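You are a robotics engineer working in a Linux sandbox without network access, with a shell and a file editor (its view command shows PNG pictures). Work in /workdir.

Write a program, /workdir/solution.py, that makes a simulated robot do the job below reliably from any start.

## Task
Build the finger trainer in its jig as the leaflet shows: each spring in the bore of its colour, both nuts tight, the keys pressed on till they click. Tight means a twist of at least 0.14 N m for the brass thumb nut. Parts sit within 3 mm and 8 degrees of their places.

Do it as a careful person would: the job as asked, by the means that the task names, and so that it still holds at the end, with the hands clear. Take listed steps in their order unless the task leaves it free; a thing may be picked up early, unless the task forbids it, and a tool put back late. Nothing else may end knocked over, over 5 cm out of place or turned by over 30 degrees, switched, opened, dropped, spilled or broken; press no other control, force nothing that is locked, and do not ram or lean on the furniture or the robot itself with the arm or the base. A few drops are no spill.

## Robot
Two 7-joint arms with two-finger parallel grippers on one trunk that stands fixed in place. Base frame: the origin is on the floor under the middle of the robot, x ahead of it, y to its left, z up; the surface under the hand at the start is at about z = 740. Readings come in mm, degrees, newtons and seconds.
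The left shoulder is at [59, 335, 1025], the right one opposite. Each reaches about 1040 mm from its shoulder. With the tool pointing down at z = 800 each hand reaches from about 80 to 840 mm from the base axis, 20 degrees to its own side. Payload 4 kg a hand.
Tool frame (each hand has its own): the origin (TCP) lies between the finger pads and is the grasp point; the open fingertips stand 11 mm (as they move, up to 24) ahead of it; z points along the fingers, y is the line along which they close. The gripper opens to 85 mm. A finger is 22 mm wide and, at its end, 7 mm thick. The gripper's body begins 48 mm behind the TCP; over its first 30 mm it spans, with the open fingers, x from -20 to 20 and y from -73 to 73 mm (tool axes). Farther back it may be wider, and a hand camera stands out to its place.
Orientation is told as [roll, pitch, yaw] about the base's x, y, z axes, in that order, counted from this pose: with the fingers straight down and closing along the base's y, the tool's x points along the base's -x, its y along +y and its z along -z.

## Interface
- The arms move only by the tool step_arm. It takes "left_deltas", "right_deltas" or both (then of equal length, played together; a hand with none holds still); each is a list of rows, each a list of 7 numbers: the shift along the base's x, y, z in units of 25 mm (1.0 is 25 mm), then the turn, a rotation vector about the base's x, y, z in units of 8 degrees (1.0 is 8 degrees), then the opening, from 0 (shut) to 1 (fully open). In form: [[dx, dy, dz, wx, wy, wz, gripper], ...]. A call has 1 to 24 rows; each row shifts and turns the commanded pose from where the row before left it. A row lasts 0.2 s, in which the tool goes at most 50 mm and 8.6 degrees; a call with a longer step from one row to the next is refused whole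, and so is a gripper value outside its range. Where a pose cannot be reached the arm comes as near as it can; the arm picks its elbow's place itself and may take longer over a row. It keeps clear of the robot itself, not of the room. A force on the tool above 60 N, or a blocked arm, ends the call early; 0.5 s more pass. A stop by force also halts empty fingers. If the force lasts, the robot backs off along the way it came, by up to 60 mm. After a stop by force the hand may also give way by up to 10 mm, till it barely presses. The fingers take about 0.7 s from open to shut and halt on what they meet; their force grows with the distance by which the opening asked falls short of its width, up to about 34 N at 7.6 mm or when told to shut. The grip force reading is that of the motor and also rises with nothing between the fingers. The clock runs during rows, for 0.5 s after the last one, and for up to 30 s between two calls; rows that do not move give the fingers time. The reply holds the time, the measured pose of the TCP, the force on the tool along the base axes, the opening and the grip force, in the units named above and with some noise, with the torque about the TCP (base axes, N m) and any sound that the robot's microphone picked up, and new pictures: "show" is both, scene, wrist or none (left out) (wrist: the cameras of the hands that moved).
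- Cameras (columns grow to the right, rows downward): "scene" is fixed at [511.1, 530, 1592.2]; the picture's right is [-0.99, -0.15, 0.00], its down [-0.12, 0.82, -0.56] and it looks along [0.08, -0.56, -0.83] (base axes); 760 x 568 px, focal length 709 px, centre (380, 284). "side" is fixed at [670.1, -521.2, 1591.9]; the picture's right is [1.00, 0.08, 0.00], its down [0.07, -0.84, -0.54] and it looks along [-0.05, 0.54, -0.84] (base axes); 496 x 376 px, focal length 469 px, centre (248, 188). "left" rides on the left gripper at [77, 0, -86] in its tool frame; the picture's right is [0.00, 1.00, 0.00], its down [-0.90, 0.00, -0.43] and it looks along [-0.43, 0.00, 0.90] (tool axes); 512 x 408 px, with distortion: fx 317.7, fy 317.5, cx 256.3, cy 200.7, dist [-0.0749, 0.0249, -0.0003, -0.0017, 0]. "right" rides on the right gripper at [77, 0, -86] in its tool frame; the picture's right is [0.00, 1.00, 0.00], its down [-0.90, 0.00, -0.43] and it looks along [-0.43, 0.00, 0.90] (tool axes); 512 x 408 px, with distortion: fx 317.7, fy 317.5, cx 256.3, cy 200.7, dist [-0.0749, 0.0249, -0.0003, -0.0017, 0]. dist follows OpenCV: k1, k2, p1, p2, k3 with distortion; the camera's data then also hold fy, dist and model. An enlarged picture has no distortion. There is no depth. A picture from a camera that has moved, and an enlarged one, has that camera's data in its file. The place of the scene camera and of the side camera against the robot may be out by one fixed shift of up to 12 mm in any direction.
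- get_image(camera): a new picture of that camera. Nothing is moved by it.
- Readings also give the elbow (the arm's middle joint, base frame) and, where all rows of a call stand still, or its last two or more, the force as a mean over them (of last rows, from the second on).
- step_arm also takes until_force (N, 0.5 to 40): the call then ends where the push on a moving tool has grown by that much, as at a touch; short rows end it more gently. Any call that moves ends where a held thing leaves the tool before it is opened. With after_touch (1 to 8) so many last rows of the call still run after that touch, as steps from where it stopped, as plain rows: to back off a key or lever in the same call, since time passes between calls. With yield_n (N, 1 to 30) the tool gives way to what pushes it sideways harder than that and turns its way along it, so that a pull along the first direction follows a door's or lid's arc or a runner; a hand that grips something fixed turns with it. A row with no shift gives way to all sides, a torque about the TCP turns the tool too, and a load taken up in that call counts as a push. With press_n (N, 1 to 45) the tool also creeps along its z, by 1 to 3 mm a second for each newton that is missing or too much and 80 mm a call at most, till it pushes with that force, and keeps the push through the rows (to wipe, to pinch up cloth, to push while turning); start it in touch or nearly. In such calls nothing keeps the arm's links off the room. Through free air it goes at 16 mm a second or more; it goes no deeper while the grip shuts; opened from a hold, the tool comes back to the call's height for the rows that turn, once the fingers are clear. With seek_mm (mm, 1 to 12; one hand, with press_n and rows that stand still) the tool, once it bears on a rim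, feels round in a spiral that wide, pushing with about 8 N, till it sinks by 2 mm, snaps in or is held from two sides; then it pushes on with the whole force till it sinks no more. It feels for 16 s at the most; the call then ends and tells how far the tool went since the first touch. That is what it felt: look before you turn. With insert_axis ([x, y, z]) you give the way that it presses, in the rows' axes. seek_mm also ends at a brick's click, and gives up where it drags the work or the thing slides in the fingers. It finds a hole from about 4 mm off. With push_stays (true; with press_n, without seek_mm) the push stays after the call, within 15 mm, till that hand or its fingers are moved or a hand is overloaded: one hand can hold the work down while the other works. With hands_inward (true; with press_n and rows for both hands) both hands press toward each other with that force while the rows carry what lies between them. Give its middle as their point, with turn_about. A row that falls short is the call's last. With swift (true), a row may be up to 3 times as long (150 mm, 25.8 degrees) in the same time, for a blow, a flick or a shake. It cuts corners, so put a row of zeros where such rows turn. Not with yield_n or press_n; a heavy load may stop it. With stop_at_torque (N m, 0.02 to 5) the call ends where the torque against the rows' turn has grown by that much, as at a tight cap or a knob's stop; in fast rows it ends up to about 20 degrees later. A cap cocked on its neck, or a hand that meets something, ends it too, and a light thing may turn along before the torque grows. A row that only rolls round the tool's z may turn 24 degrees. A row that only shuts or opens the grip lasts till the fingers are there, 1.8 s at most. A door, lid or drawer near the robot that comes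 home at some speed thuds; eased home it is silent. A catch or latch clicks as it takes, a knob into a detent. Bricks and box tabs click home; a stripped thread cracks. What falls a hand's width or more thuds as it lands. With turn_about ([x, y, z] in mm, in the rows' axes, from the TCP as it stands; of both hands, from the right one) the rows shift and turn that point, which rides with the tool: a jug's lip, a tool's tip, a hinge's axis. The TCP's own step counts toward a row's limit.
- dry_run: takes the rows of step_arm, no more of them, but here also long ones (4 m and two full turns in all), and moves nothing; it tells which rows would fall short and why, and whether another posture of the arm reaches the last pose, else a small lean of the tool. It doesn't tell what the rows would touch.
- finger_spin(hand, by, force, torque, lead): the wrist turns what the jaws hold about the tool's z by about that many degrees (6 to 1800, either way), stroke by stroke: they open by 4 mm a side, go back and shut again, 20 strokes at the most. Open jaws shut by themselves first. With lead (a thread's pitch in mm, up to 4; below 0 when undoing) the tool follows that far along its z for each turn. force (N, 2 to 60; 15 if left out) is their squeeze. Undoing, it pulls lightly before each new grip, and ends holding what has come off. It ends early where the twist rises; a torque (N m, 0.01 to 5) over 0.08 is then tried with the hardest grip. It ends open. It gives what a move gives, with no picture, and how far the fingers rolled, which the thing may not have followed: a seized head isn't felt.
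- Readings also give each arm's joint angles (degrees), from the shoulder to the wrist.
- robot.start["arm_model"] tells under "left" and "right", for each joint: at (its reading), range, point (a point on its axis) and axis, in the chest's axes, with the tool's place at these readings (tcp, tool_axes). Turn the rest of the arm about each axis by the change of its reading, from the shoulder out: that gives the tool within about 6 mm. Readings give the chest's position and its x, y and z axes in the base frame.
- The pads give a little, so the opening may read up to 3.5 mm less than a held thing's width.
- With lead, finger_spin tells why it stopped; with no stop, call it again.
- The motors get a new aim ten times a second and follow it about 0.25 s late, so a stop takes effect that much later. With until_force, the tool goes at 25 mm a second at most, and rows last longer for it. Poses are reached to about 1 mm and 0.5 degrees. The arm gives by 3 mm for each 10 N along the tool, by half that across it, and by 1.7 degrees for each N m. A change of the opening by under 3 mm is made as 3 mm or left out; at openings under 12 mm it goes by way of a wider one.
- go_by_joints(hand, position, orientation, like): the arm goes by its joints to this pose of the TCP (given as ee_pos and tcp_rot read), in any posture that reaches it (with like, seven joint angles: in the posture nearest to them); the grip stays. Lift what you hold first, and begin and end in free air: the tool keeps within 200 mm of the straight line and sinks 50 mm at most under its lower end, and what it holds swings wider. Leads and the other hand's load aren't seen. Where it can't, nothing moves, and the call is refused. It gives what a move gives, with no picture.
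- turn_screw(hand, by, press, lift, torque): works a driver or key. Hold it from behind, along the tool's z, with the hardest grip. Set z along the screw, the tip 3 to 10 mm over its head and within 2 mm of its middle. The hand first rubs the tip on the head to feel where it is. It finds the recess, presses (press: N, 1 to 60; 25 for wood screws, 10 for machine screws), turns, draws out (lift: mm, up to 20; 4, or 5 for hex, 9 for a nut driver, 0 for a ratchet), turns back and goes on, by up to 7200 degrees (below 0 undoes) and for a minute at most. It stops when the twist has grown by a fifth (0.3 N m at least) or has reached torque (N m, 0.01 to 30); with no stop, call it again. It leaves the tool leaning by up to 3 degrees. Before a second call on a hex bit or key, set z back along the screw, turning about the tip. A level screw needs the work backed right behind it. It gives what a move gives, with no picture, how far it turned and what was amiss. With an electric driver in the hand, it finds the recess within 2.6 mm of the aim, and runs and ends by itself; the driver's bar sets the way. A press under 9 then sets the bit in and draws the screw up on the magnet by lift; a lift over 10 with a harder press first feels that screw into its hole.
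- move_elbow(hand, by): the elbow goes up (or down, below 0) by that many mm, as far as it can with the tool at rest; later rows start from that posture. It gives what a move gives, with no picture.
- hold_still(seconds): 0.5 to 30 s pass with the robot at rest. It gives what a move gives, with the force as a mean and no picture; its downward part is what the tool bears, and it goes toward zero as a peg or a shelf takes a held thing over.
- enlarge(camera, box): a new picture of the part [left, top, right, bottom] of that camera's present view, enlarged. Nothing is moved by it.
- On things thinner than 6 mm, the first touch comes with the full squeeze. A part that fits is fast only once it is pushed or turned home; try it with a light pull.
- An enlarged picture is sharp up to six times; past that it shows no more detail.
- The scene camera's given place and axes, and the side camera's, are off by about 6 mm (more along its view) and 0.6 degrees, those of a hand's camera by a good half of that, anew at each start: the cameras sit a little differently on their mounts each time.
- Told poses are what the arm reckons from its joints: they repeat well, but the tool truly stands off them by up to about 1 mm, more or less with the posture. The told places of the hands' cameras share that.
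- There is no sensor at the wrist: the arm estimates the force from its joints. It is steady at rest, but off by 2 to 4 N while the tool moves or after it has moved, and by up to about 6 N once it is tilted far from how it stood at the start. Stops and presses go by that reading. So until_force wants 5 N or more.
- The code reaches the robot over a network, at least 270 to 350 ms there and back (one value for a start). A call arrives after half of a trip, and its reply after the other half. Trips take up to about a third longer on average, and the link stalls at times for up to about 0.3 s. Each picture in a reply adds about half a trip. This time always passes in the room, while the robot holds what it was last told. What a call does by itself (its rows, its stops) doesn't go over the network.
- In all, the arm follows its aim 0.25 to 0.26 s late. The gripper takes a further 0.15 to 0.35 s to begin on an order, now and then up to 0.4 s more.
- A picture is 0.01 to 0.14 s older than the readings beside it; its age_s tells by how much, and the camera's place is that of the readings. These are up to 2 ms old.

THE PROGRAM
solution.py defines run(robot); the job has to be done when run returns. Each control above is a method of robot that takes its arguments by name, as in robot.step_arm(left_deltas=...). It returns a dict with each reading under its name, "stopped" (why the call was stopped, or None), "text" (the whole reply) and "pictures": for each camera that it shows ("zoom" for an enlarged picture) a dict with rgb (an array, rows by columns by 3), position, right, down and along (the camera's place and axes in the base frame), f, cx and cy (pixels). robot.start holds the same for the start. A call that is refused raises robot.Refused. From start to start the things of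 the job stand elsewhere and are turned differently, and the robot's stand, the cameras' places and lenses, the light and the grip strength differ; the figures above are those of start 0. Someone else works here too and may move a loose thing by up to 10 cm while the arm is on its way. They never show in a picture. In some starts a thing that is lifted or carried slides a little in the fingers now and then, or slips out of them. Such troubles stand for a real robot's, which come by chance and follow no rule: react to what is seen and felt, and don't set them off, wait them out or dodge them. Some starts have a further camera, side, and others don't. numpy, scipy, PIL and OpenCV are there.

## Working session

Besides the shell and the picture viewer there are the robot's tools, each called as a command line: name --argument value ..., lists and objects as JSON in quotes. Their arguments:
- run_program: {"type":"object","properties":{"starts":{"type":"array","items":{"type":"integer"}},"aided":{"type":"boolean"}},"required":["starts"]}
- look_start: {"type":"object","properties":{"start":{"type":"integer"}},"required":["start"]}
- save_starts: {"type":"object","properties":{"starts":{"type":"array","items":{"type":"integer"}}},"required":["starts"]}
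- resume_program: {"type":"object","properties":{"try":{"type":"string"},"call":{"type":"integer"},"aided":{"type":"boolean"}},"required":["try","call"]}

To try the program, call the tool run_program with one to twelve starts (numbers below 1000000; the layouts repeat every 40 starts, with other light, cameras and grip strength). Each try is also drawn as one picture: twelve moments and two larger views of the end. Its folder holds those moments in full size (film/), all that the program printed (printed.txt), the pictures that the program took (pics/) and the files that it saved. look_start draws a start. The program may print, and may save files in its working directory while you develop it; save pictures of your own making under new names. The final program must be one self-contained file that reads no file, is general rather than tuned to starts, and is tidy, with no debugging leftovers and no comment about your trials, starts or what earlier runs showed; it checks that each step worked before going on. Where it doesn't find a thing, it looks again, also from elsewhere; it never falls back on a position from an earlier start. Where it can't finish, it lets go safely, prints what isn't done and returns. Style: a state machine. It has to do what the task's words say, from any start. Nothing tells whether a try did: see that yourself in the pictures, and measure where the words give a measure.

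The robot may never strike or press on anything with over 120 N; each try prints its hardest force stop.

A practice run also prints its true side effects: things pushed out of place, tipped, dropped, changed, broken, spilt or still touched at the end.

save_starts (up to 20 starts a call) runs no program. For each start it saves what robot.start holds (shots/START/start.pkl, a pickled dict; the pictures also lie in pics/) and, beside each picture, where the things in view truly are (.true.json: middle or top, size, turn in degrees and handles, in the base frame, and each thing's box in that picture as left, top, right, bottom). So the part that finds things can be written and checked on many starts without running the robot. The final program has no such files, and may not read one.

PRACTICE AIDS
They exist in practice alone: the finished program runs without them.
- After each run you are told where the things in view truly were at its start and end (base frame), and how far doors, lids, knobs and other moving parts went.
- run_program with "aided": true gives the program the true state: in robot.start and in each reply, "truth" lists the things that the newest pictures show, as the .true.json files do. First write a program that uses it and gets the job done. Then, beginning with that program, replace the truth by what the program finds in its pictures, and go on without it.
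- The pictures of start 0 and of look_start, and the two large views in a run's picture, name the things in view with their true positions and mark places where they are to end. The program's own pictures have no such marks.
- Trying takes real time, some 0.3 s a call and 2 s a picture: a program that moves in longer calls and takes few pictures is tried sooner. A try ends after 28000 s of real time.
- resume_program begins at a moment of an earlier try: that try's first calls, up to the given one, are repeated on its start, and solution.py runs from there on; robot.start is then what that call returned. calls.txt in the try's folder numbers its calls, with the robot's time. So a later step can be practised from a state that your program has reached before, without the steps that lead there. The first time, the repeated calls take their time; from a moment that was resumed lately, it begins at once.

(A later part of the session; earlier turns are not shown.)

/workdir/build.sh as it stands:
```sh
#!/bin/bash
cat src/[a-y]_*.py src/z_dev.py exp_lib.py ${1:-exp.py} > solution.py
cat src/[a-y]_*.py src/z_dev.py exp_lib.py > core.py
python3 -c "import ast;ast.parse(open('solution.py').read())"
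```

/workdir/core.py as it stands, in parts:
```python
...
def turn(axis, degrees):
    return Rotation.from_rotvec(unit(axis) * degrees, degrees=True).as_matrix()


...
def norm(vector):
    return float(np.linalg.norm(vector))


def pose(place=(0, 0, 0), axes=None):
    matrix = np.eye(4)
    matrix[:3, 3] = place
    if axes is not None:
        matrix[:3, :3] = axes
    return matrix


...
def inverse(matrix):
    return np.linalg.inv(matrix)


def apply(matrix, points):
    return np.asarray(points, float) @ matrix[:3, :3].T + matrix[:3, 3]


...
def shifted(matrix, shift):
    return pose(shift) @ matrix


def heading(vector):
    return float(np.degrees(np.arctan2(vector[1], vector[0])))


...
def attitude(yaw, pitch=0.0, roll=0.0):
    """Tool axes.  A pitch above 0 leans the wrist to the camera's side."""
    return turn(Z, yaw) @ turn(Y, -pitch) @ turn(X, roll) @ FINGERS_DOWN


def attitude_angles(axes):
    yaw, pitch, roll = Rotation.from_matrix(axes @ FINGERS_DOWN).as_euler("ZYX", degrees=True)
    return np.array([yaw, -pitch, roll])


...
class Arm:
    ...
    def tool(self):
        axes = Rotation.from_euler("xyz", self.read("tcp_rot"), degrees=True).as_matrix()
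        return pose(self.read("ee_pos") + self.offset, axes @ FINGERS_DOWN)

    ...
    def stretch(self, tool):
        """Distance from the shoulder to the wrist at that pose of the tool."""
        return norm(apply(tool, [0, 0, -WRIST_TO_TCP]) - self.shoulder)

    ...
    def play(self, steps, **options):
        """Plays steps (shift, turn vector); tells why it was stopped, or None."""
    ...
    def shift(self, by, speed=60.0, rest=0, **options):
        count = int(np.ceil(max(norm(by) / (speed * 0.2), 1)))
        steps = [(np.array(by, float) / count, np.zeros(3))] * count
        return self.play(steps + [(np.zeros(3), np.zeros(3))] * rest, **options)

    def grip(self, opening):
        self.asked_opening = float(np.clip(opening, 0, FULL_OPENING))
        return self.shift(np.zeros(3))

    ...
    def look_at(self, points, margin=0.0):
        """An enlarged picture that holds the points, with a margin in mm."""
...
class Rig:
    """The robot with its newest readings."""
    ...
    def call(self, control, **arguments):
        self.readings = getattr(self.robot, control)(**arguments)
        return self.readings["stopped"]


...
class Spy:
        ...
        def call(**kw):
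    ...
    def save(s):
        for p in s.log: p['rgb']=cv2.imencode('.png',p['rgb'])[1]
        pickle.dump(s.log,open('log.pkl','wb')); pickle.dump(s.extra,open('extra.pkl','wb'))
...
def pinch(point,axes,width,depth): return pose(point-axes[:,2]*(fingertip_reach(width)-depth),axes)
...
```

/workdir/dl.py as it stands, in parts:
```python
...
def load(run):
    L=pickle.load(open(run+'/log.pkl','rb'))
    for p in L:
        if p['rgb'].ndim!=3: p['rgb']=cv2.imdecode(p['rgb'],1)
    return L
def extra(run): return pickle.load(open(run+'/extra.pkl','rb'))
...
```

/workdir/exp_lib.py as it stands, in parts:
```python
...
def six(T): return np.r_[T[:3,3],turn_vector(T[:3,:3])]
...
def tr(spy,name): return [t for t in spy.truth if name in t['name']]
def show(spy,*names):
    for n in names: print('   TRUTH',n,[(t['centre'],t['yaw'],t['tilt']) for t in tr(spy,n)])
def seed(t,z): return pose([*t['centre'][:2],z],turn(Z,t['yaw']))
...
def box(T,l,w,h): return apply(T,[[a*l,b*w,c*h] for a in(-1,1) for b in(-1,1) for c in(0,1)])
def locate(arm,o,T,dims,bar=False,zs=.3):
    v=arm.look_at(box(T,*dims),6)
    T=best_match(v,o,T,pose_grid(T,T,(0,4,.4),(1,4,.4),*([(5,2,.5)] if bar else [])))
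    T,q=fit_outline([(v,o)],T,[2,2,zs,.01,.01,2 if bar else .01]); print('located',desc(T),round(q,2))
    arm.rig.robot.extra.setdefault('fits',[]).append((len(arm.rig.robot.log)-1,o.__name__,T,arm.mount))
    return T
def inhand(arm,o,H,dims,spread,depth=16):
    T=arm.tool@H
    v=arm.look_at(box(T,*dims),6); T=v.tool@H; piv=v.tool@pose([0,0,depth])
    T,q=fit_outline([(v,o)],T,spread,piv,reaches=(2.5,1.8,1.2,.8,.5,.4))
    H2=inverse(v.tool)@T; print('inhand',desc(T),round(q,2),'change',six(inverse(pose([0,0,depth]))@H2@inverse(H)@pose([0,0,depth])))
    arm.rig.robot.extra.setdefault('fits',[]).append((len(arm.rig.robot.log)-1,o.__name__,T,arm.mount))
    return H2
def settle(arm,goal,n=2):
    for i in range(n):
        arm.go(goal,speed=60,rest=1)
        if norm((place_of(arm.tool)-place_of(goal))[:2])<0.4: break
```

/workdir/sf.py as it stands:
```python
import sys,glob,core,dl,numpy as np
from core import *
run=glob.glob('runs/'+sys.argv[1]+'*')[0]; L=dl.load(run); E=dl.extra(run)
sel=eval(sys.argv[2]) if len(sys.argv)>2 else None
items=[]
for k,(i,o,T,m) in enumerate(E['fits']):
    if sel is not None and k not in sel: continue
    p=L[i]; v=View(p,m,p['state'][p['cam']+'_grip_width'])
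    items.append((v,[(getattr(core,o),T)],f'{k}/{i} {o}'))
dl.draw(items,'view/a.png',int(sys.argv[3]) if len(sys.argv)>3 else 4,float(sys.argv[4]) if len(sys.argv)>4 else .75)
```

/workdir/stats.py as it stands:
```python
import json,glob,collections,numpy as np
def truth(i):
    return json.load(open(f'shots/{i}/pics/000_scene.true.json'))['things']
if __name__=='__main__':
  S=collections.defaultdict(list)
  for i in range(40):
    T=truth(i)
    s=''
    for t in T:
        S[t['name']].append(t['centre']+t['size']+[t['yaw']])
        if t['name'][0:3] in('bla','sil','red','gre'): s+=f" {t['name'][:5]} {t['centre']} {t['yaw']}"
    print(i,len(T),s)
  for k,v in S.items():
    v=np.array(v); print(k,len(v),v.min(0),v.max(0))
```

run_program --starts '[0]' --aided true

```text
start 0: the program ran to its end; ended at 324 s after 143 calls; force stops 0; side effects: none; picture: runs/009_start0/film.png
truly, at the start (base frame, mm): black trainer frame middle [807.0, 170.0, 775.0], turned -91.0 degrees; silver guide plate middle [797.0, -35.0, 755.0], turned -79.0 degrees; yellow spring middle [628.0, 204.0, 776.0], turned -74.0 degrees; white plunger middle [549.0, 286.0, 765.0], turned -74.0 degrees; red spring middle [601.0, 300.0, 776.0], turned -74.0 degrees; white plunger middle [562.0, 238.0, 765.0], turned -74.0 degrees; green spring middle [642.0, 156.0, 776.0], turned -74.0 degrees; white plunger middle [576.0, 190.0, 765.0], turned -74.0 degrees; blue spring middle [614.0, 252.0, 776.0], turned -74.0 degrees; white plunger middle [590.0, 141.0, 765.0], turned -74.0 degrees; teal finger key middle [596.0, -106.0, 747.0], turned -119.0 degrees; teal finger key middle [558.0, -187.0, 747.0], turned -97.0 degrees; teal finger key middle [665.0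, -162.0, 747.0], turned -90.0 degrees; teal finger key middle [787.0, -161.0, 747.0], turned -117.0 degrees; brass thumb nut middle [769.0, -230.0, 752.0], turned -82.0 degrees; brass thumb nut middle [739.0, -288.0, 752.0], turned -107.0 degrees
truly, at the end (base frame, mm): black trainer frame middle [701.0, 0.0, 785.0], turned -90.0 degrees; silver guide plate middle [797.0, -35.0, 755.0], turned -79.0 degrees; yellow spring middle [701.0, 33.0, 778.0], turned -74.0 degrees; white plunger middle [701.0, 34.0, 807.0], turned -74.0 degrees; red spring middle [701.0, 11.0, 778.0], turned -74.0 degrees; white plunger middle [700.0, 11.0, 807.0], turned -74.0 degrees; green spring middle [701.0, -10.0, 778.0], turned -72.0 degrees; white plunger middle [701.0, -10.0, 807.0], turned -75.0 degrees; blue spring middle [701.0, -33.0, 778.0], turned -73.0 degrees; white plunger middle [701.0, -32.0, 807.0], turned -75.0 degrees; teal finger key middle [596.0, -106.0, 747.0], turned -119.0 degrees; teal finger key middle [558.0, -187.0, 747.0], turned -97.0 degrees; teal finger key middle [665.0, -162.0, 747.0], turned -90.0 degrees; teal finger key middle [787.0, -161.0, 747.0], turned -117.0 degrees; brass thumb nut middle [769.0, -230.0, 752.0], turned -82.0 degrees; brass thumb nut middle [739.0, -288.0, 752.0], turned -107.0 degrees
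0), ([701.0, -32.0, 807.0], -75.0, 0)]
  #124 278.9 l  1x [0. 0. 0.]  -> [700.4, 19.1, 836.9] [0.0, 20.6, 90.1] F[0.1, -2.5, 1.1] w19.6 g0.1  
  #125 280.7 l  5x [ 0.  0. 50.]  -> [698.8, 19.8, 882.3] [0.1, 20.2, 89.6] F[0.2, -0.3, -0.6] w19.6 g0.1  
   TRUTH plunger [([549.0, 286.0, 765.0], -74.0, 0), ([700.0, 11.0, 807.0], -74.0, 0), ([701.0, -10.0, 807.0], -75.0, 0), ([701.0, -32.0, 807.0], -75.0, 0)]
   TRUTH spring [([701.0, 33.0, 778.0], -74.0, 0), ([701.0, 11.0, 778.0], -74.0, 0), ([701.0, -11.0, 778.0], -72.0, 0), ([701.0, -33.0, 778.0], -73.0, 0)]
  #127 284.7 l  14x [-150.2  273.4  -56.1]  -> [548.1, 293.3, 825.3] [0.2, 18.2, 89.9] F[-1.5, -2.5, 1.3] w22.4 g0.1  
located [549.87 285.82 744.48] yaw -74.00 axis [-0. -0.] 0.98
  #129 287.2 l  4x [  1.4  -0.3 -29.2] {'until_force': 10} -> [549.0, 292.8, 796.3] [0.2, 18.2, 89.9] F[0.8, -1.9, 2.0] w22.4 g0.0  
  #130 288.7 l  1x [0. 0. 0.]  -> [549.0, 293.1, 796.7] [-0.3, 18.1, 89.8] F[1.2, -1.5, 1.9] w7.6 g33.9  
  #131 291.1 l  8x [ 0.  0. 95.]  -> [548.9, 293.6, 891.8] [-0.3, 18.1, 89.8] F[-0.7, -1.4, -0.5] w7.6 g34.0  
  #132 294.6 l  13x [ 151.9 -253.   -33. ]  -> [701.7, 40.4, 858.3] [-0.1, 17.8, 89.8] F[-0.6, -1.7, 0.8] w7.6 g33.8  
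inhand [701.98  33.56 806.21] yaw -74.15 axis [ 0.32 -0.9 ] 0.81 change [-0.04  0.48 -0.04 -0.21 -0.6  -0.  ]
  #135 297.4 l  1x [-0.5  0.3 -4.6]  -> [700.3, 40.1, 853.1] [-0.3, 18.8, 90.3] F[-0.9, -1.7, 1.5] w7.6 g33.7  
err [-1.04 -0.69  2.43]
  #136 315.9 l  2x [0. 0. 0.] {'press_n': 6, 'seek_mm': 3, 'insert_axis': [0, 0, -1]} -> [702.0, 41.9, 837.8] [-0.2, 19.2, 89.2] F[-4.3, -3.2, 8.5] w7.6 g33.7  the left tool went since the first touch: [0.5, 1.7, -0.9]
err [  0.41   0.75 -12.81]
   TRUTH plunger [([702.0, 34.0, 807.0], -74.0, 1), ([701.0, 11.0, 807.0], -74.0, 0), ([701.0, -10.0, 807.0], -75.0, 0), ([701.0, -32.0, 807.0], -75.0, 0)]
  #138 319.0 l  1x [0. 0. 0.]  -> [702.2, 42.3, 838.7] [-0.2, 18.7, 89.7] F[-0.4, -1.6, 0.9] w19.6 g0.1  
  #139 320.9 l  5x [ 0.  0. 50.]  -> [702.9, 44.2, 883.5] [-0.7, 18.7, 89.6] F[-0.7, -0.9, 0.1] w19.6 g0.1  
   TRUTH plunger [([701.0, 34.0, 807.0], -74.0, 0), ([700.0, 11.0, 807.0], -74.0, 0), ([701.0, -10.0, 807.0], -75.0, 0), ([701.0, -32.0, 807.0], -75.0, 0)]
   TRUTH spring [([701.0, 33.0, 778.0], -74.0, 0), ([701.0, 11.0, 778.0], -74.0, 0), ([701.0, -10.0, 778.0], -72.0, 0), ([701.0, -33.0, 778.0], -73.0, 0)]
  #141 322.5 l  2x [ -3.3 -24.5   6.2]  -> [699.4, 19.7, 889.5] [0.3, 18.1, 90.0] F[-0.8, 0.1, 1.5] w19.6 g0.1
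```

```bash
cd /workdir; grep -E -B1 -A3 "seek_mm" runs/009_start0/printed.txt | cut -c1-260; python3 lm.py 009 "range(30,58)" -c 6 -s 0.55 -r
```

```text
  #28 40.6 l  2x [0.8 0.8 1. ]  -> [691.6, 66.2, 830.4] [-0.2, -22.0, -0.2] F[-0.7, -2.9, 0.3] w16.0 g34.0  
  #29 59.2 l  2x [0. 0. 0.] {'press_n': 6, 'seek_mm': 3, 'insert_axis': [0, 0, -1]} -> [692.0, 66.3, 811.5] [-0.5, -22.2, -1.2] F[-3.9, -0.2, 5.5] w16.0 g33.9  the left tool went since the first touch: [0.3, 0.6, -0.8]
   TRUTH frame [([701.0, 0.0, 785.0], -90.0, 0)]
  #30 61.0 l  1x [0. 0. 0.]  -> [692.0, 66.3, 811.5] [-0.5, -22.2, -1.2] F[-1.8, -1.1, 0.6] w30.0 g0.1  
  #31 62.9 l  5x [ 0.  0. 60.]  -> [691.3, 66.3, 866.8] [-0.4, -22.1, -1.7] F[-0.1, -1.7, 0.2] w30.0 g0.1  
--
err [ 0.13 -0.4   2.92]
  #43 88.2 l  2x [0. 0. 0.] {'press_n': 6, 'seek_mm': 3, 'insert_axis': [0, 0, -1]} -> [700.8, -25.5, 811.5] [0.1, 18.4, 90.2] F[0.2, -1.9, 1.8] w12.7 g18.1 stopped in row 2 (left hand): it sank and bears again, or is held from two sides; the commanded pose is
err [ -0.15  -0.05 -25.6 ]
   TRUTH blue [([700.0, -33.0, 778.0], -74.0, 0)]
  #45 90.0 l  1x [0. 0. 0.]  -> [700.8, -25.6, 811.4] [0.1, 18.4, 90.2] F[0.3, -1.6, 1.4] w22.4 g0.2  
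--
err [-0.52 -0.64  2.25]
  #55 110.3 l  2x [0. 0. 0.] {'press_n': 6, 'seek_mm': 3, 'insert_axis': [0, 0, -1]} -> [701.0, -4.2, 811.8] [-0.3, 17.9, 89.7] F[-0.7, -2.7, 3.2] w12.7 g18.1 stopped in row 2 (left hand): it sank and bears again, or is held from two sides; the commanded pose 
err [ -0.28  -0.3  -25.88]
   TRUTH green [([701.0, -11.0, 778.0], -74.0, 0)]
  #57 112.3 l  1x [0. 0. 0.]  -> [701.0, -4.1, 811.7] [-0.3, 17.9, 89.7] F[-0.6, -2.6, 2.8] w22.4 g0.0  
--
err [0.41 0.28 3.92]
  #67 139.3 l  2x [0. 0. 0.] {'press_n': 6, 'seek_mm': 3, 'insert_axis': [0, 0, -1]} -> [697.2, 17.3, 811.2] [-2.0, 17.7, 88.5] F[0.0, -2.6, -0.1] w12.7 g17.6 stopped in row 2 (left hand): it sank and bears again, or is held from two sides; the commanded pose 
err [ -2.73  -0.83 -25.32]
   TRUTH red [([698.0, 10.0, 778.0], -75.0, 3)]
  #69 141.2 l  1x [0. 0. 0.]  -> [697.2, 17.3, 811.1] [-2.0, 17.7, 88.5] F[-1.5, -2.5, 0.0] w22.4 g0.1  
--
err [-0.61 -0.17  2.91]
  #79 161.1 l  2x [0. 0. 0.] {'press_n': 6, 'seek_mm': 3, 'insert_axis': [0, 0, -1]} -> [700.4, 40.5, 811.3] [0.0, 18.3, 90.3] F[-0.6, -2.1, 2.3] w12.7 g18.7 stopped in row 2 (left hand): it sank and bears again, or is held from two sides; the commanded pose i
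err [ -1.44  -0.15 -26.05]
   TRUTH yellow [([700.0, 33.0, 778.0], -74.0, 0)]
  #81 162.8 l  1x [0. 0. 0.]  -> [700.4, 40.4, 811.3] [0.0, 18.3, 90.3] F[-0.5, -2.0, 1.8] w22.4 g0.0  
--
err [-0.22 -0.29  3.46]
  #94 199.9 l  2x [0. 0. 0.] {'press_n': 6, 'seek_mm': 3, 'insert_axis': [0, 0, -1]} -> [702.1, -24.5, 837.3] [0.3, 18.9, 89.1] F[-6.1, -3.2, 8.3] w7.6 g33.7  the left tool went since the first touch: [0.7, 1.5, -0.9]
err [  0.43   0.75 -12.98]
   TRUTH plunger [([549.0, 286.0, 765.0], -74.0, 0), ([562.0, 238.0, 765.0], -74.0, 0), ([576.0, 190.0, 765.0], -74.0, 0), ([702.0, -32.0, 807.0], -75.0, 1)]
  #96 202.7 l  1x [0. 0. 0.]  -> [702.1, -24.5, 837.3] [0.3, 18.9, 89.1] F[-2.4, -2.2, 1.4] w19.6 g0.1  
--
err [0.13 0.34 3.08]
  #108 238.2 l  2x [0. 0. 0.] {'press_n': 6, 'seek_mm': 3, 'insert_axis': [0, 0, -1]} -> [701.6, -1.6, 837.4] [-0.2, 19.3, 88.8] F[-3.5, -4.2, 6.9] w7.6 g34.0  the left tool went since the first touch: [-0.2, 1.6, -0.9]
err [  0.16   0.7  -13.12]
   TRUTH plunger [([549.0, 286.0, 765.0], -74.0, 0), ([562.0, 238.0, 765.0], -74.0, 0), ([701.0, -10.0, 807.0], -75.0, 0), ([701.0, -32.0, 807.0], -75.0, 0)]
  #110 240.5 l  1x [0. 0. 0.]  -> [701.4, -1.6, 837.4] [-0.2, 19.3, 88.7] F[-0.3, -2.5, 0.7] w19.6 g0.0  
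--
err [-0.1  -0.05  3.71]
  #122 276.6 l  2x [0. 0. 0.] {'press_n': 6, 'seek_mm': 3, 'insert_axis': [0, 0, -1]} -> [700.8, 19.0, 837.1] [0.0, 20.7, 90.2] F[1.7, -3.1, 6.5] w7.6 g33.6  the left tool went since the first touch: [-1.4, -0.3, -0.8]
err [ -0.54  -0.53 -13.06]
   TRUTH plunger [([549.0, 286.0, 765.0], -74.0, 0), ([701.0, 11.0, 807.0], -74.0, 0), ([701.0, -10.0, 807.0], -75.0, 0), ([701.0, -32.0, 807.0], -75.0, 0)]
  #124 278.9 l  1x [0. 0. 0.]  -> [700.4, 19.1, 836.9] [0.0, 20.6, 90.1] F[0.1, -2.5, 1.1] w19.6 g0.1  
--
err [-1.04 -0.69  2.43]
  #136 315.9 l  2x [0. 0. 0.] {'press_n': 6, 'seek_mm': 3, 'insert_axis': [0, 0, -1]} -> [702.0, 41.9, 837.8] [-0.2, 19.2, 89.2] F[-4.3, -3.2, 8.5] w7.6 g33.7  the left tool went since the first touch: [0.5, 1.7, -0.9]
err [  0.41   0.75 -12.81]
   TRUTH plunger [([702.0, 34.0, 807.0], -74.0, 1), ([701.0, 11.0, 807.0], -74.0, 0), ([701.0, -10.0, 807.0], -75.0, 0), ([701.0, -32.0, 807.0], -75.0, 0)]
  #138 319.0 l  1x [0. 0. 0.]  -> [702.2, 42.3, 838.7] [-0.2, 18.7, 89.7] F[-0.4, -1.6, 0.9] w19.6 g0.1  
[30, 31, 32, 33, 34, 35, 36, 37, 38, 39, 40, 41, 42, 43, 44, 45]
```

View /workdir/view/a.png

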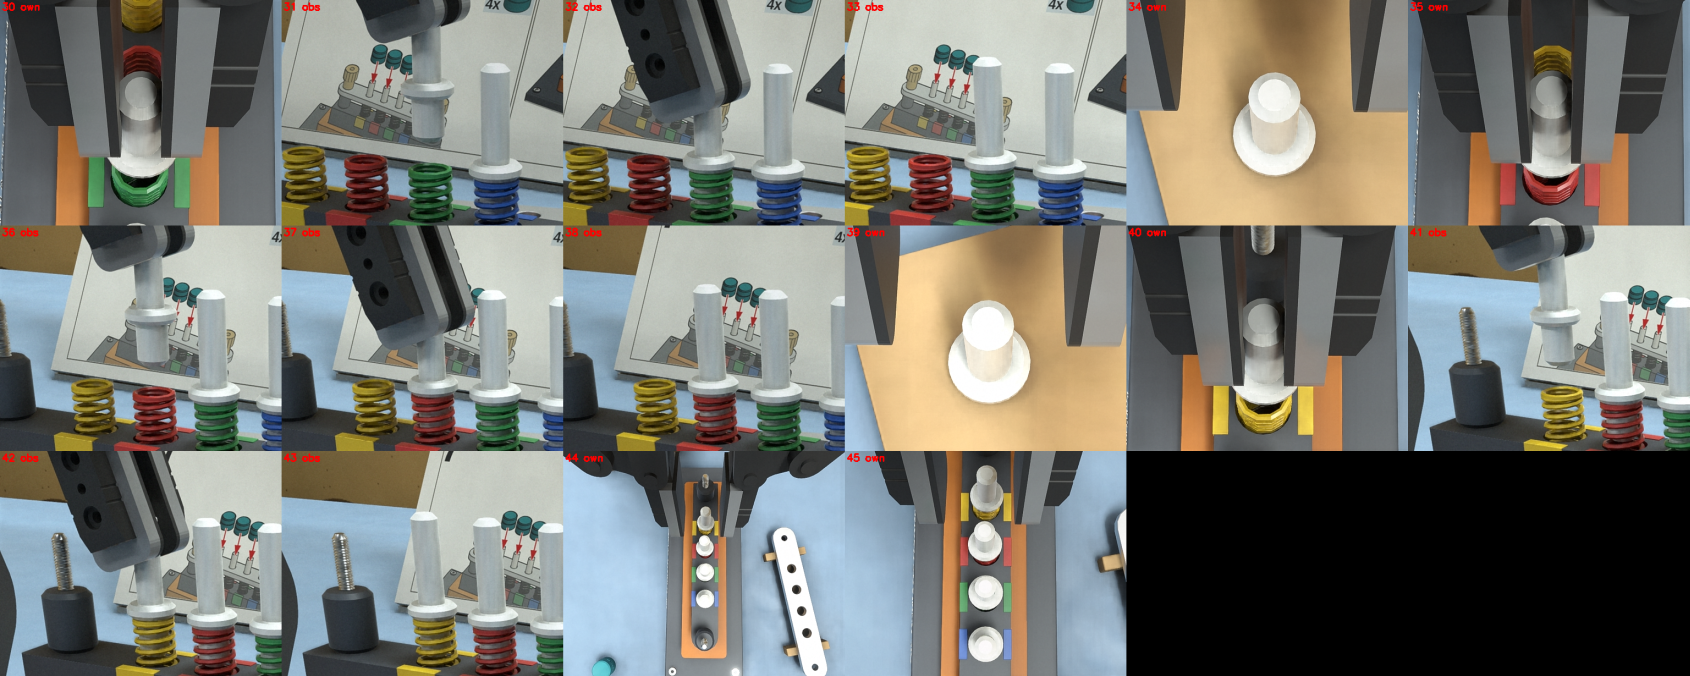

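```bash
cd /workdir && cat > reach_plate.py <<'E'
from core import *
import stats
def need(t,side,off,pitch):
    sh=np.array([59,335*side,1025.])
    P=pose([*t['centre'][:2],752],turn(Z,t['yaw']))
    for r in range(0,40):
        best=1e9
        for s in (1,-1):
            A=attitude(t['yaw']+(0 if side<0 else 180),-pitch,s*r)
            G=pinch(apply(P,[-side*off,0,0]),A,24,0); G=shifted(G,[0,0,20])
            best=min(best,norm(apply(G,[0,0,-309.5])-sh))
        if best<722: return r
    return 99
for i in range(40):
    t=[x for x in stats.truth(i).values() if 'plate' in x['name']][0] if isinstance(stats.truth(i),dict) else [x for x in stats.truth(i) if 'plate' in x['name']][0]
    print(i,t['centre'][:2],t['yaw'],'R',[need(t,-1,o,p) for o,p in ((0,0),(0,18),(0,30),(22,18),(44,18))],'L',[need(t,1,o,p) for o,p in ((0,18),(0,30),(44,18))])
E
python3 reach_plate.py
```

```text
0 [797.0, -35.0] -79.0 R [14, 12, 11, 11, 11] L [10, 3, 6]
1 [861.0, -123.0] -95.0 R [21, 15, 12, 14, 13] L [34, 29, 30]
2 [849.0, -107.0] -58.0 R [19, 26, 31, 28, 30] L [99, 16, 24]
3 [773.0, -55.0] -99.0 R [10, 1, 0, 0, 0] L [12, 10, 11]
4 [811.0, -159.0] -59.0 R [10, 18, 23, 20, 22] L [99, 13, 23]
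5 [826.0, -163.0] -73.0 R [12, 15, 17, 16, 17] L [99, 20, 25]
6 [797.0, -126.0] -107.0 R [11, 0, 0, 0, 0] L [24, 22, 22]
7 [792.0, -164.0] -106.0 R [7, 0, 0, 0, 0] L [26, 24, 24]
8 [803.0, -109.0] -107.0 R [13, 2, 0, 0, 0] L [23, 22, 22]
9 [819.0, -23.0] -105.0 R [24, 10, 3, 7, 5] L [19, 19, 19]
10 [835.0, -63.0] -100.0 R [22, 11, 7, 10, 8] L [24, 21, 22]
11 [798.0, -125.0] -92.0 R [10, 5, 3, 4, 4] L [21, 16, 17]
12 [832.0, -148.0] -71.0 R [14, 17, 19, 18, 19] L [99, 19, 24]
13 [812.0, -116.0] -86.0 R [12, 9, 8, 9, 9] L [22, 15, 17]
14 [812.0, -139.0] -61.0 R [11, 17, 22, 19, 21] L [99, 9, 17]
15 [800.0, -84.0] -88.0 R [12, 7, 6, 7, 6] L [17, 11, 13]
16 [792.0, -187.0] -79.0 R [6, 7, 8, 7, 8] L [31, 17, 20]
17 [791.0, -119.0] -94.0 R [9, 3, 1, 2, 2] L [20, 15, 16]
18 [793.0, -65.0] -111.0 R [16, 0, 0, 0, 0] L [19, 19, 20]
19 [828.0, -158.0] -96.0 R [14, 8, 6, 7, 7] L [31, 26, 27]
20 [809.0, -29.0] -71.0 R [16, 16, 17, 17, 17] L [11, 1, 4]
21 [810.0, -159.0] -91.0 R [10, 6, 5, 6, 6] L [28, 21, 22]
22 [816.0, -48.0] -114.0 R [24, 5, 0, 2, 0] L [23, 24, 24]
23 [795.0, -116.0] -87.0 R [9, 6, 5, 6, 5] L [19, 12, 14]
24 [813.0, -132.0] -103.0 R [13, 4, 0, 3, 1] L [26, 23, 24]
25 [803.0, -155.0] -82.0 R [9, 8, 8, 8, 8] L [26, 16, 19]
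26 [808.0, -159.0] -104.0 R [11, 2, 0, 1, 0] L [28, 25, 26]
27 [802.0, -171.0] -76.0 R [8, 9, 11, 10, 11] L [32, 16, 20]
28 [837.0, -99.0] -111.0 R [22, 8, 1, 5, 3] L [29, 29, 29]
29 [816.0, -85.0] -93.0 R [15, 9, 6, 8, 7] L [21, 16, 18]
30 [778.0, -144.0] -94.0 R [5, 0, 0, 0, 0] L [20, 14, 16]
31 [800.0, -66.0] -110.0 R [17, 2, 0, 0, 0] L [20, 20, 20]
32 [807.0, -121.0] -67.0 R [11, 14, 17, 15, 17] L [25, 7, 12]
33 [831.0, -39.0] -93.0 R [21, 14, 10, 12, 11] L [20, 16, 17]
34 [800.0, -173.0] -95.0 R [8, 3, 1, 3, 2] L [28, 22, 23]
35 [821.0, -50.0] -70.0 R [17, 18, 19, 18, 19] L [16, 5, 8]
36 [800.0, -55.0] -106.0 R [17, 4, 0, 2, 0] L [19, 18, 18]
37 [811.0, -90.0] -97.0 R [15, 7, 3, 5, 4] L [21, 17, 18]
38 [807.0, -97.0] -91.0 R [13, 7, 5, 7, 6] L [20, 15, 16]
39 [803.0, -132.0] -104.0 R [11, 2, 0, 0, 0] L [25, 22, 23]
```

```bash
cd /workdir && python3 lm.py 009 "[44,45]" -c 2 -s 1.5 -r
```

```text
[44, 45]
```

View /workdir/view/a.png

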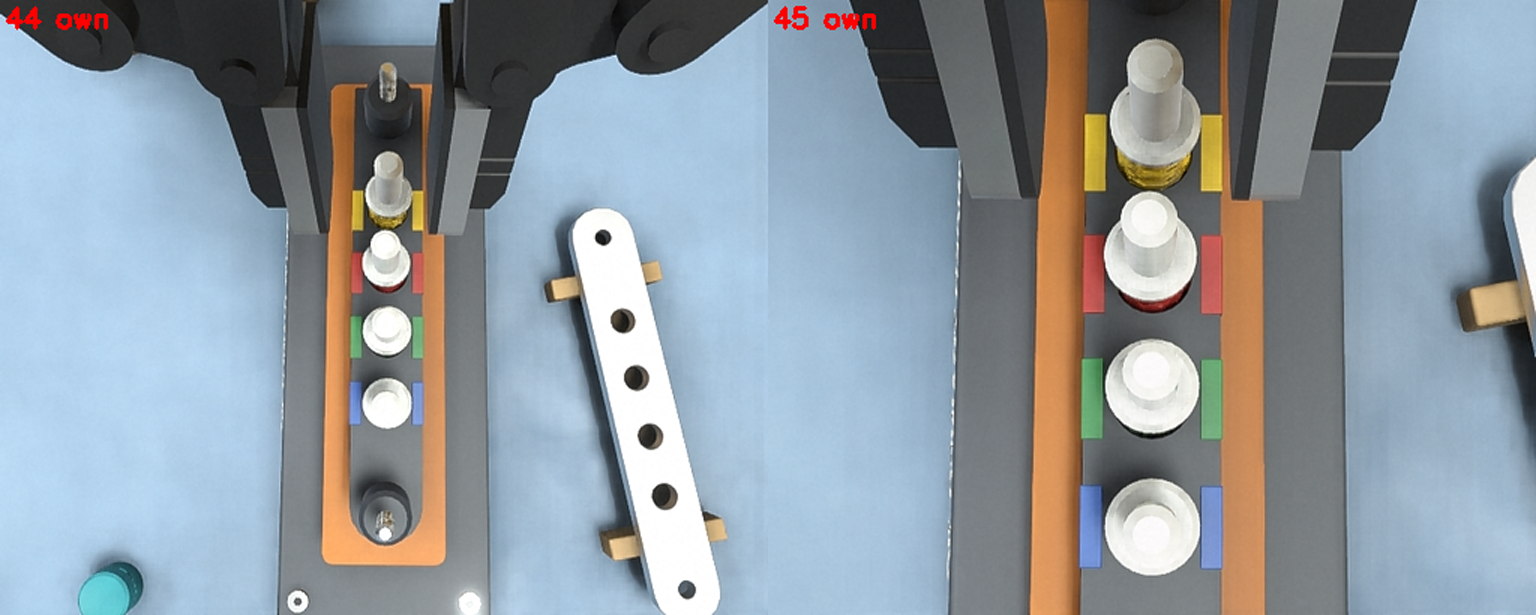

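```bash
cd /workdir && cat >> exp_lib.py <<'E'
def seek(arm,n=6,w=3,rows=2):
    return arm.play([(np.zeros(3),np.zeros(3))]*rows,press_n=n,seek_mm=w,insert_axis=[0,0,-1])
def checkpoint(spy,rig,**kw):
    spy.extra.setdefault('states',{})[spy.n]=dict(kw,arms={a.name:{k:(v if k!='lens' else {x:y for x,y in v.items() if x!='rgb'}) for k,v in vars(a).items() if k!='rig'} for a in (rig.left,rig.right)})
    spy.extra['states']=pickle.loads(pickle.dumps(spy.extra['states'])); print('CHECKPOINT',spy.n)
def restore(spy,blob,n):
    import base64
    st=pickle.loads(base64.b64decode(blob)); rig=Rig.__new__(Rig); rig.robot=spy; rig.readings=spy.start; spy.n=n
    for nm,d in st['arms'].items():
        a=Arm.__new__(Arm); vars(a).update(d); a.rig=rig; setattr(rig,nm,a)
    return rig,st
def run(robot):
    spy=Spy(robot)
    try: go(spy)
    finally: spy.save()
E
cat > mkstate.py <<'E'
import sys,glob,pickle,base64
E=pickle.load(open(glob.glob('runs/'+sys.argv[1]+'*')[0]+'/extra.pkl','rb')); n=int(sys.argv[2])
st=E['states'][n] if 'states' in E else E['state']
for a in st['arms'].values(): a['lens']={k:v for k,v in a['lens'].items() if k!='rgb'}
open('state.py','w').write(f"BLOB={base64.b64encode(pickle.dumps(st))!r}\nBLOBN={n}\n")
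E
python3 mkstate.py 009 142; tail -3 runs/009_start0/calls.txt | cut -c1-200
sed -i 's/exp_lib.py \${1/exp_lib.py state.py ${1/' build.sh
cat > exp.py <<'E'
def go(spy):
    rig,st=restore(spy,BLOB,BLOBN); L,R=rig.left,rig.right; J,F=st['J'],st['F']
    def obs(O,P,m,tag='obs'):
        spy.tag=tag; O.look_at(P,m); spy.tag='own'
    spy.tag='own'
    L.asked_opening=85
    L.go(pose([600,200,950],attitude(45,0)),pose([545,130,860],attitude(-25,35)))
    R.asked_opening=34
    R.go(pose([600,-110,930],attitude(0,0)),pose([700,-20,890],attitude(-90,-18)),rest=1)
    F=locate(R,frame_outline,F,(78,12,70),True,1)
    t=tr(spy,'plate')[0]; P=seed(t,F[2,3]+2)
    def grasp(P):
        c=[attitude(heading(P[:3,0]),-18,r) for r in (14,-14)]
        G=[pinch(apply(P,[0,0,-.6]),A,24,0) for A in c]
        return min(G,key=R.stretch)
    G=grasp(P); print('stretch',R.stretch(G),attitude_angles(G[:3,:3]))
    R.go(G@pose([0,0,-70]),rest=1)
    P=locate(R,plate_outline,P,(78,12,6),True)
    G=grasp(P)
    R.go(G@pose([0,0,-15]),rest=1); R.go(G,speed=30,until_force=8); obs(L,box(P,40,12,20),5)
    R.grip(0); H=inverse(R.tool)@P; obs(L,box(P,40,12,20),5); show(spy,'plate')
    R.shift([-5,0,25],speed=40); H=inhand(R,plate_outline,H,(50,12,6),[1,1,1,6,3,1],22); show(spy,'plate')
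    R.go(shifted(R.tool,[-20,0,70]))
    B=shifted(F,[0,0,78])
    R.go(shifted(B,[0,0,20])@inverse(H),shifted(B,[0,0,6])@inverse(H),rest=1)
    H=inhand(R,plate_outline,H,(50,12,6),[1,1,1,6,3,1],22); obs(L,box(B,75,12,6),8); show(spy,'plate')
    settle(R,shifted(B,[0,0,3])@inverse(H)); checkpoint(spy,rig,J=J,F=F,H=H)
    print('err',six(inverse(B)@R.tool@H))
    s=R.shift([0,0,-31],speed=12,until_force=6); print('err',six(inverse(B)@R.tool@H)); obs(L,box(B,75,12,-25),8); show(spy,'plate','plunger')
    if (R.tool@H)[2,3]>F[2,3]+55:
        seek(R); print('err',six(inverse(B)@R.tool@H)); obs(L,box(B,75,12,-25),8); show(spy,'plate','plunger')
    R.grip(36); R.go(R.tool@pose([0,0,-60])); obs(L,box(B,75,12,-25),8); show(spy,'plate','plunger')
    checkpoint(spy,rig,J=J,F=F)
E
./build.sh
```

```text
141 322.5 s step_arm
142 322.9 s enlarge
143 323.3 s enlarge
```

```bash
cd /workdir && python3 mkstate.py 009 141 && ./build.sh
```

```text
(no output)
```

resume_program --try "runs/009_start0" --call 141 --aided true

```text
start 0: the program ran to its end; ended at 360 s after 23 calls; force stops 0; side effects: none; picture: runs/010_start0/film.png
truly, at the start (base frame, mm): black trainer frame middle [807.0, 170.0, 775.0], turned -91.0 degrees; silver guide plate middle [797.0, -35.0, 755.0], turned -79.0 degrees; yellow spring middle [628.0, 204.0, 776.0], turned -74.0 degrees; white plunger middle [549.0, 286.0, 765.0], turned -74.0 degrees; red spring middle [601.0, 300.0, 776.0], turned -74.0 degrees; white plunger middle [562.0, 238.0, 765.0], turned -74.0 degrees; green spring middle [642.0, 156.0, 776.0], turned -74.0 degrees; white plunger middle [576.0, 190.0, 765.0], turned -74.0 degrees; blue spring middle [614.0, 252.0, 776.0], turned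 -74.0 degrees; white plunger middle [590.0, 141.0, 765.0], turned -74.0 degrees; teal finger key middle [596.0, -106.0, 747.0], turned -119.0 degrees; teal finger key middle [558.0, -187.0, 747.0], turned -97.0 degrees; teal finger key middle [665.0, -162.0, 747.0], turned -90.0 degrees; teal finger key middle [787.0, -161.0, 747.0], turned -117.0 degrees; brass thumb nut middle [769.0, -230.0, 752.0], turned -82.0 degrees; brass thumb nut middle [739.0, -288.0, 752.0], turned -107.0 degrees
truly, at the end (base frame, mm): black trainer frame middle [701.0, 0.0, 785.0], turned -90.0 degrees; silver guide plate middle [701.0, 1.0, 806.0], turned -90.0 degrees; yellow spring middle [701.0, 33.0, 778.0], turned -74.0 degrees; white plunger middle [701.0, 34.0, 807.0], turned -74.0 degrees; red spring middle [700.0, 12.0, 778.0], turned -74.0 degrees; white plunger middle [700.0, 12.0, 807.0], turned -74.0 degrees; green spring middle [701.0, -10.0, 778.0], turned -72.0 degrees; white plunger middle [701.0, -10.0, 807.0], turned -75.0 degrees; blue spring middle [701.0, -33.0, 778.0], turned -73.0 degrees; white plunger middle [701.0, -32.0, 807.0], turned -75.0 degrees; teal finger key middle [596.0, -106.0, 747.0], turned -119.0 degrees; teal finger key middle [558.0, -187.0, 747.0], turned -97.0 degrees; teal finger key middle [665.0, -162.0, 747.0], turned -90.0 degrees; teal finger key middle [787.0, -161.0, 747.0], turned -117.0 degrees; brass thumb nut middle [769.0, -230.0, 752.0], turned -82.0 degrees; brass thumb nut middle [739.0, -288.0, 752.0], turned -107.0 degrees
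F[-0.1, -2.2, -0.3] w34.4 g0.2  
located [701.28   0.63 751.63] yaw -89.99 axis [-0.  0.] 0.44
stretch 703.3016095829867 [-79. -18.  14.]
  #145 337.4 r  5x [ 80.2 -46.4 -50.1]  -> [780.2, -66.9, 838.5] [14.0, 18.1, -79.2] F[1.2, -0.1, 0.7] w34.4 g0.0  
located [797.39 -34.43 753.52] yaw -79.11 axis [0. 0.] 0.73
  #147 339.6 r  3x [ 10.   19.5 -49.6]  -> [789.9, -47.4, 790.0] [14.0, 18.1, -79.2] F[0.4, -0.1, -0.6] w34.4 g0.0  
  #148 341.0 r  3x [  3.    5.1 -15. ] {'until_force': 8} -> [792.6, -41.3, 774.0] [14.0, 18.1, -79.2] F[0.4, -0.7, -0.3] w34.4 g0.1  
  #150 343.2 r  1x [0. 0. 0.]  -> [793.1, -42.6, 774.8] [14.0, 17.8, -78.9] F[0.1, -1.5, -0.4] w24.9 g33.8  
   TRUTH plate [([796.0, -34.0, 755.0], -84.0, 0)]
  #152 345.3 r  4x [-5.  0. 25.]  -> [788.0, -42.1, 799.2] [14.0, 17.7, -78.9] F[1.3, -0.5, -1.0] w24.9 g34.1  
inhand [792.07 -32.67 778.86] yaw -80.97 axis [-4.38 -2.04] 0.31 change [ 0.81 -0.12  0.04 -4.94  1.15  0.63]
   TRUTH plate [([791.0, -33.0, 780.0], -84.0, 0)]
  #154 347.4 r  3x [-20.   0.  70.]  -> [767.6, -41.8, 869.9] [14.1, 17.8, -78.9] F[0.4, 0.0, 0.2] w24.9 g33.6  
  #155 349.2 r  5x [-70.1  34.7 -12.7]  -> [697.5, -6.9, 856.8] [9.1, 16.6, -89.4] F[-0.4, -0.3, 0.3] w24.9 g34.1  
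inhand [700.35   0.29 834.34] yaw -92.32 axis [2.51 1.36] 0.55 change [-0.73 -0.88  0.19  1.71 -1.95  2.65]
   TRUTH plate [([700.0, 0.0, 836.0], -92.0, 5)]
  #158 351.4 r  2x [ 0.1 -0.3 -2.3]  -> [698.3, -7.9, 854.0] [11.9, 18.1, -86.3] F[-0.6, -0.9, -1.3] w24.9 g34.2  
  #159 352.6 r  2x [-0.7  0.7  0.5]  -> [697.0, -6.8, 854.8] [12.0, 18.1, -86.3] F[0.0, -1.1, -1.5] w24.9 g34.2  
CHECKPOINT 159
err [-0.41 -0.55  3.35  0.18  0.13 -0.09]
  #160 356.1 r  13x [  0.   0. -31.] {'until_force': 6} -> [697.6, -6.5, 825.7] [12.0, 18.1, -86.3] F[-0.8, -0.7, 3.1] w24.9 g33.6  
err [ -0.71   0.05 -25.75   0.18   0.13  -0.09]
   TRUTH plate [([701.0, 1.0, 806.0], -90.0, 0)]
   TRUTH plunger [([701.0, 34.0, 807.0], -74.0, 0), ([700.0, 12.0, 807.0], -74.0, 0), ([701.0, -10.0, 807.0], -75.0, 0), ([701.0, -32.0, 807.0], -75.0, 0)]
  #162 358.0 r  1x [0. 0. 0.]  -> [697.4, -6.8, 823.7] [11.5, 18.1, -86.4] F[0.7, -0.5, 0.1] w36.5 g0.0  
  #163 359.2 r  2x [-10.8 -19.   55.9]  -> [686.1, -25.8, 880.3] [11.9, 18.1, -86.2] F[-0.1, 0.7, -0.5] w36.5 g0.1  
   TRUTH plate [([701.0, 1.0, 806.0], -90.0, 0)]
   TRUTH plunger [([701.0, 34.0, 807.0], -74.0, 0), ([700.0, 12.0, 807.0], -74.0, 0), ([701.0, -10.0, 807.0], -75.0, 0), ([701.0, -32.0, 807.0], -75.0, 0)]
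CHECKPOINT 164
```

```bash
cd /workdir; python3 sf.py 010 None 4 0.75; python3 lm.py 010 obs -c 4 -s 0.75 -r -o view/b.png; python3 -c "
import cv2,numpy as np
a=cv2.imread('view/a.png');b=cv2.imread('view/b.png');w=min(a.shape[1],b.shape[1]);cv2.imwrite('view/a.png',np.vstack([a[:,:w],b[:,:w]]))"
```

```text
[2, 3, 6, 7, 8]
```

View /workdir/view/a.png

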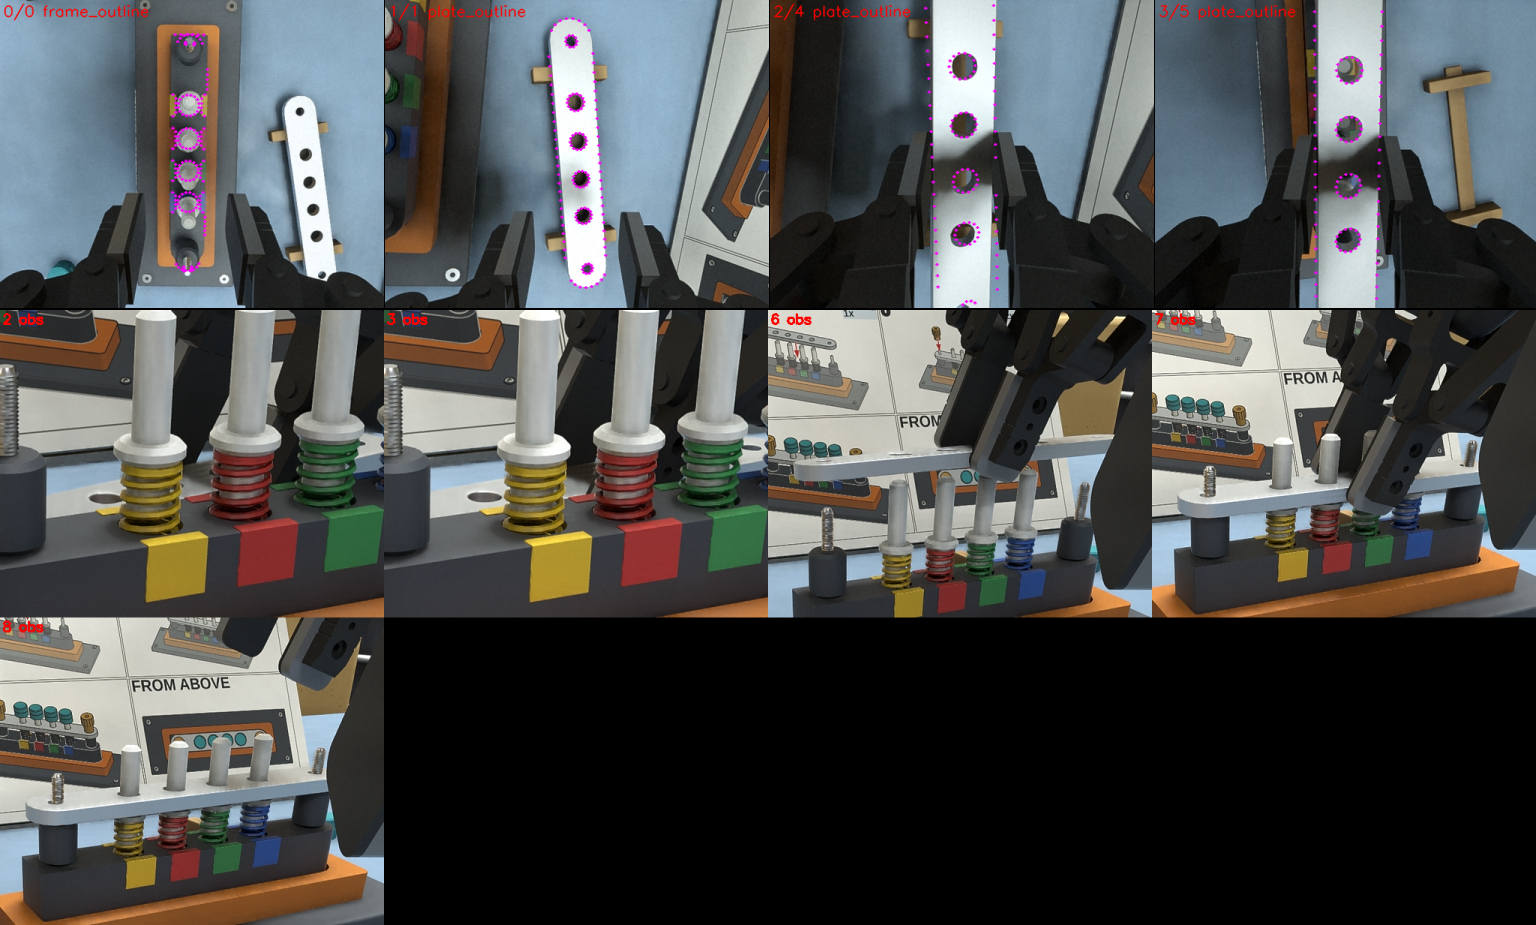

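```bash
cd /workdir && python3 - <<'E'
import pickle
E=pickle.load(open('runs/010_start0/extra.pkl','rb')); E['states'][163]=E['states'][164]; pickle.dump(E,open('runs/010_start0/extra.pkl','wb'))
E
python3 mkstate.py 010 163; tail -3 runs/010_start0/calls.txt
cat > exp.py <<'E'
def go(spy):
    rig,st=restore(spy,BLOB,BLOBN); L,R=rig.left,rig.right; J,F=st['J'],st['F']
    F[2,3]=J[2,3]
    def obs(O,P,m,tag='obs'):
        spy.tag=tag; O.look_at(P,m); spy.tag='own'
    spy.tag='own'
    R.asked_opening=34
    R.go(pose([700,-20,900],attitude(-90,-18)),rest=1)
    P=locate(R,plate_outline,shifted(F,[0,0,53]),(78,12,6),True,1)
    t=min(tr(spy,'nut'),key=lambda t:t['centre'][1]); N=seed(t,J[2,3]-10)
    A=attitude(-90)
    G=pinch(apply(N,[0,0,11]),A,19,0)
    R.go(shifted(G,[0,0,110]),shifted(G,[0,0,35]),rest=1)
    N=locate(R,nut_outline,N,(9,9,24))
    G=pinch(apply(N,[0,0,11]),A,19,0)
    settle(R,shifted(G,[0,0,8]));R.go(G,speed=30,until_force=8)
    R.grip(0); H=inverse(R.tool)@N; R.shift([0,0,110])
    B=pose(apply(P,[66,0,17]),N[:3,:3])
    R.go(shifted(B,[0,0,35])@inverse(H),shifted(B,[0,0,6])@inverse(H),rest=1)
    H=inhand(R,nut_outline,H,(9,9,24),[1,.4,1,.5,2,.01]); obs(L,box(B,9,9,24),12); show(spy,'nut'); print('H',six(H))
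    settle(R,shifted(B,[0,0,3])@inverse(H))
    R.shift([0,0,-14],speed=12,until_force=6); print('err',six(inverse(B)@R.tool@H)); obs(L,box(B,9,9,24),12); show(spy,'nut')
    R.shift([0,0,0],rest=2); checkpoint(spy,rig,J=J,F=F,H=H,B=B,P=P)
    rig.call('finger_spin',hand='right',by=360,lead=0.8,force=15,torque=0.2); print(rig.readings['text']); obs(L,box(B,9,9,24),12); show(spy,'nut','frame','plate')
    for i in range(4):
        rig.call('finger_spin',hand='right',by=1440,lead=0.8,force=15,torque=0.2); obs(L,box(B,9,9,24),12); show(spy,'nut','frame','plate')
        if 'twist' in rig.readings['text'] or rig.readings['stopped']: break
    print(rig.readings['text'])
    checkpoint(spy,rig,J=J,F=F,H=H,B=B,P=P)
E
./build.sh
```

```text
162 358.0 s step_arm
163 359.2 s step_arm
164 359.6 s enlarge
```

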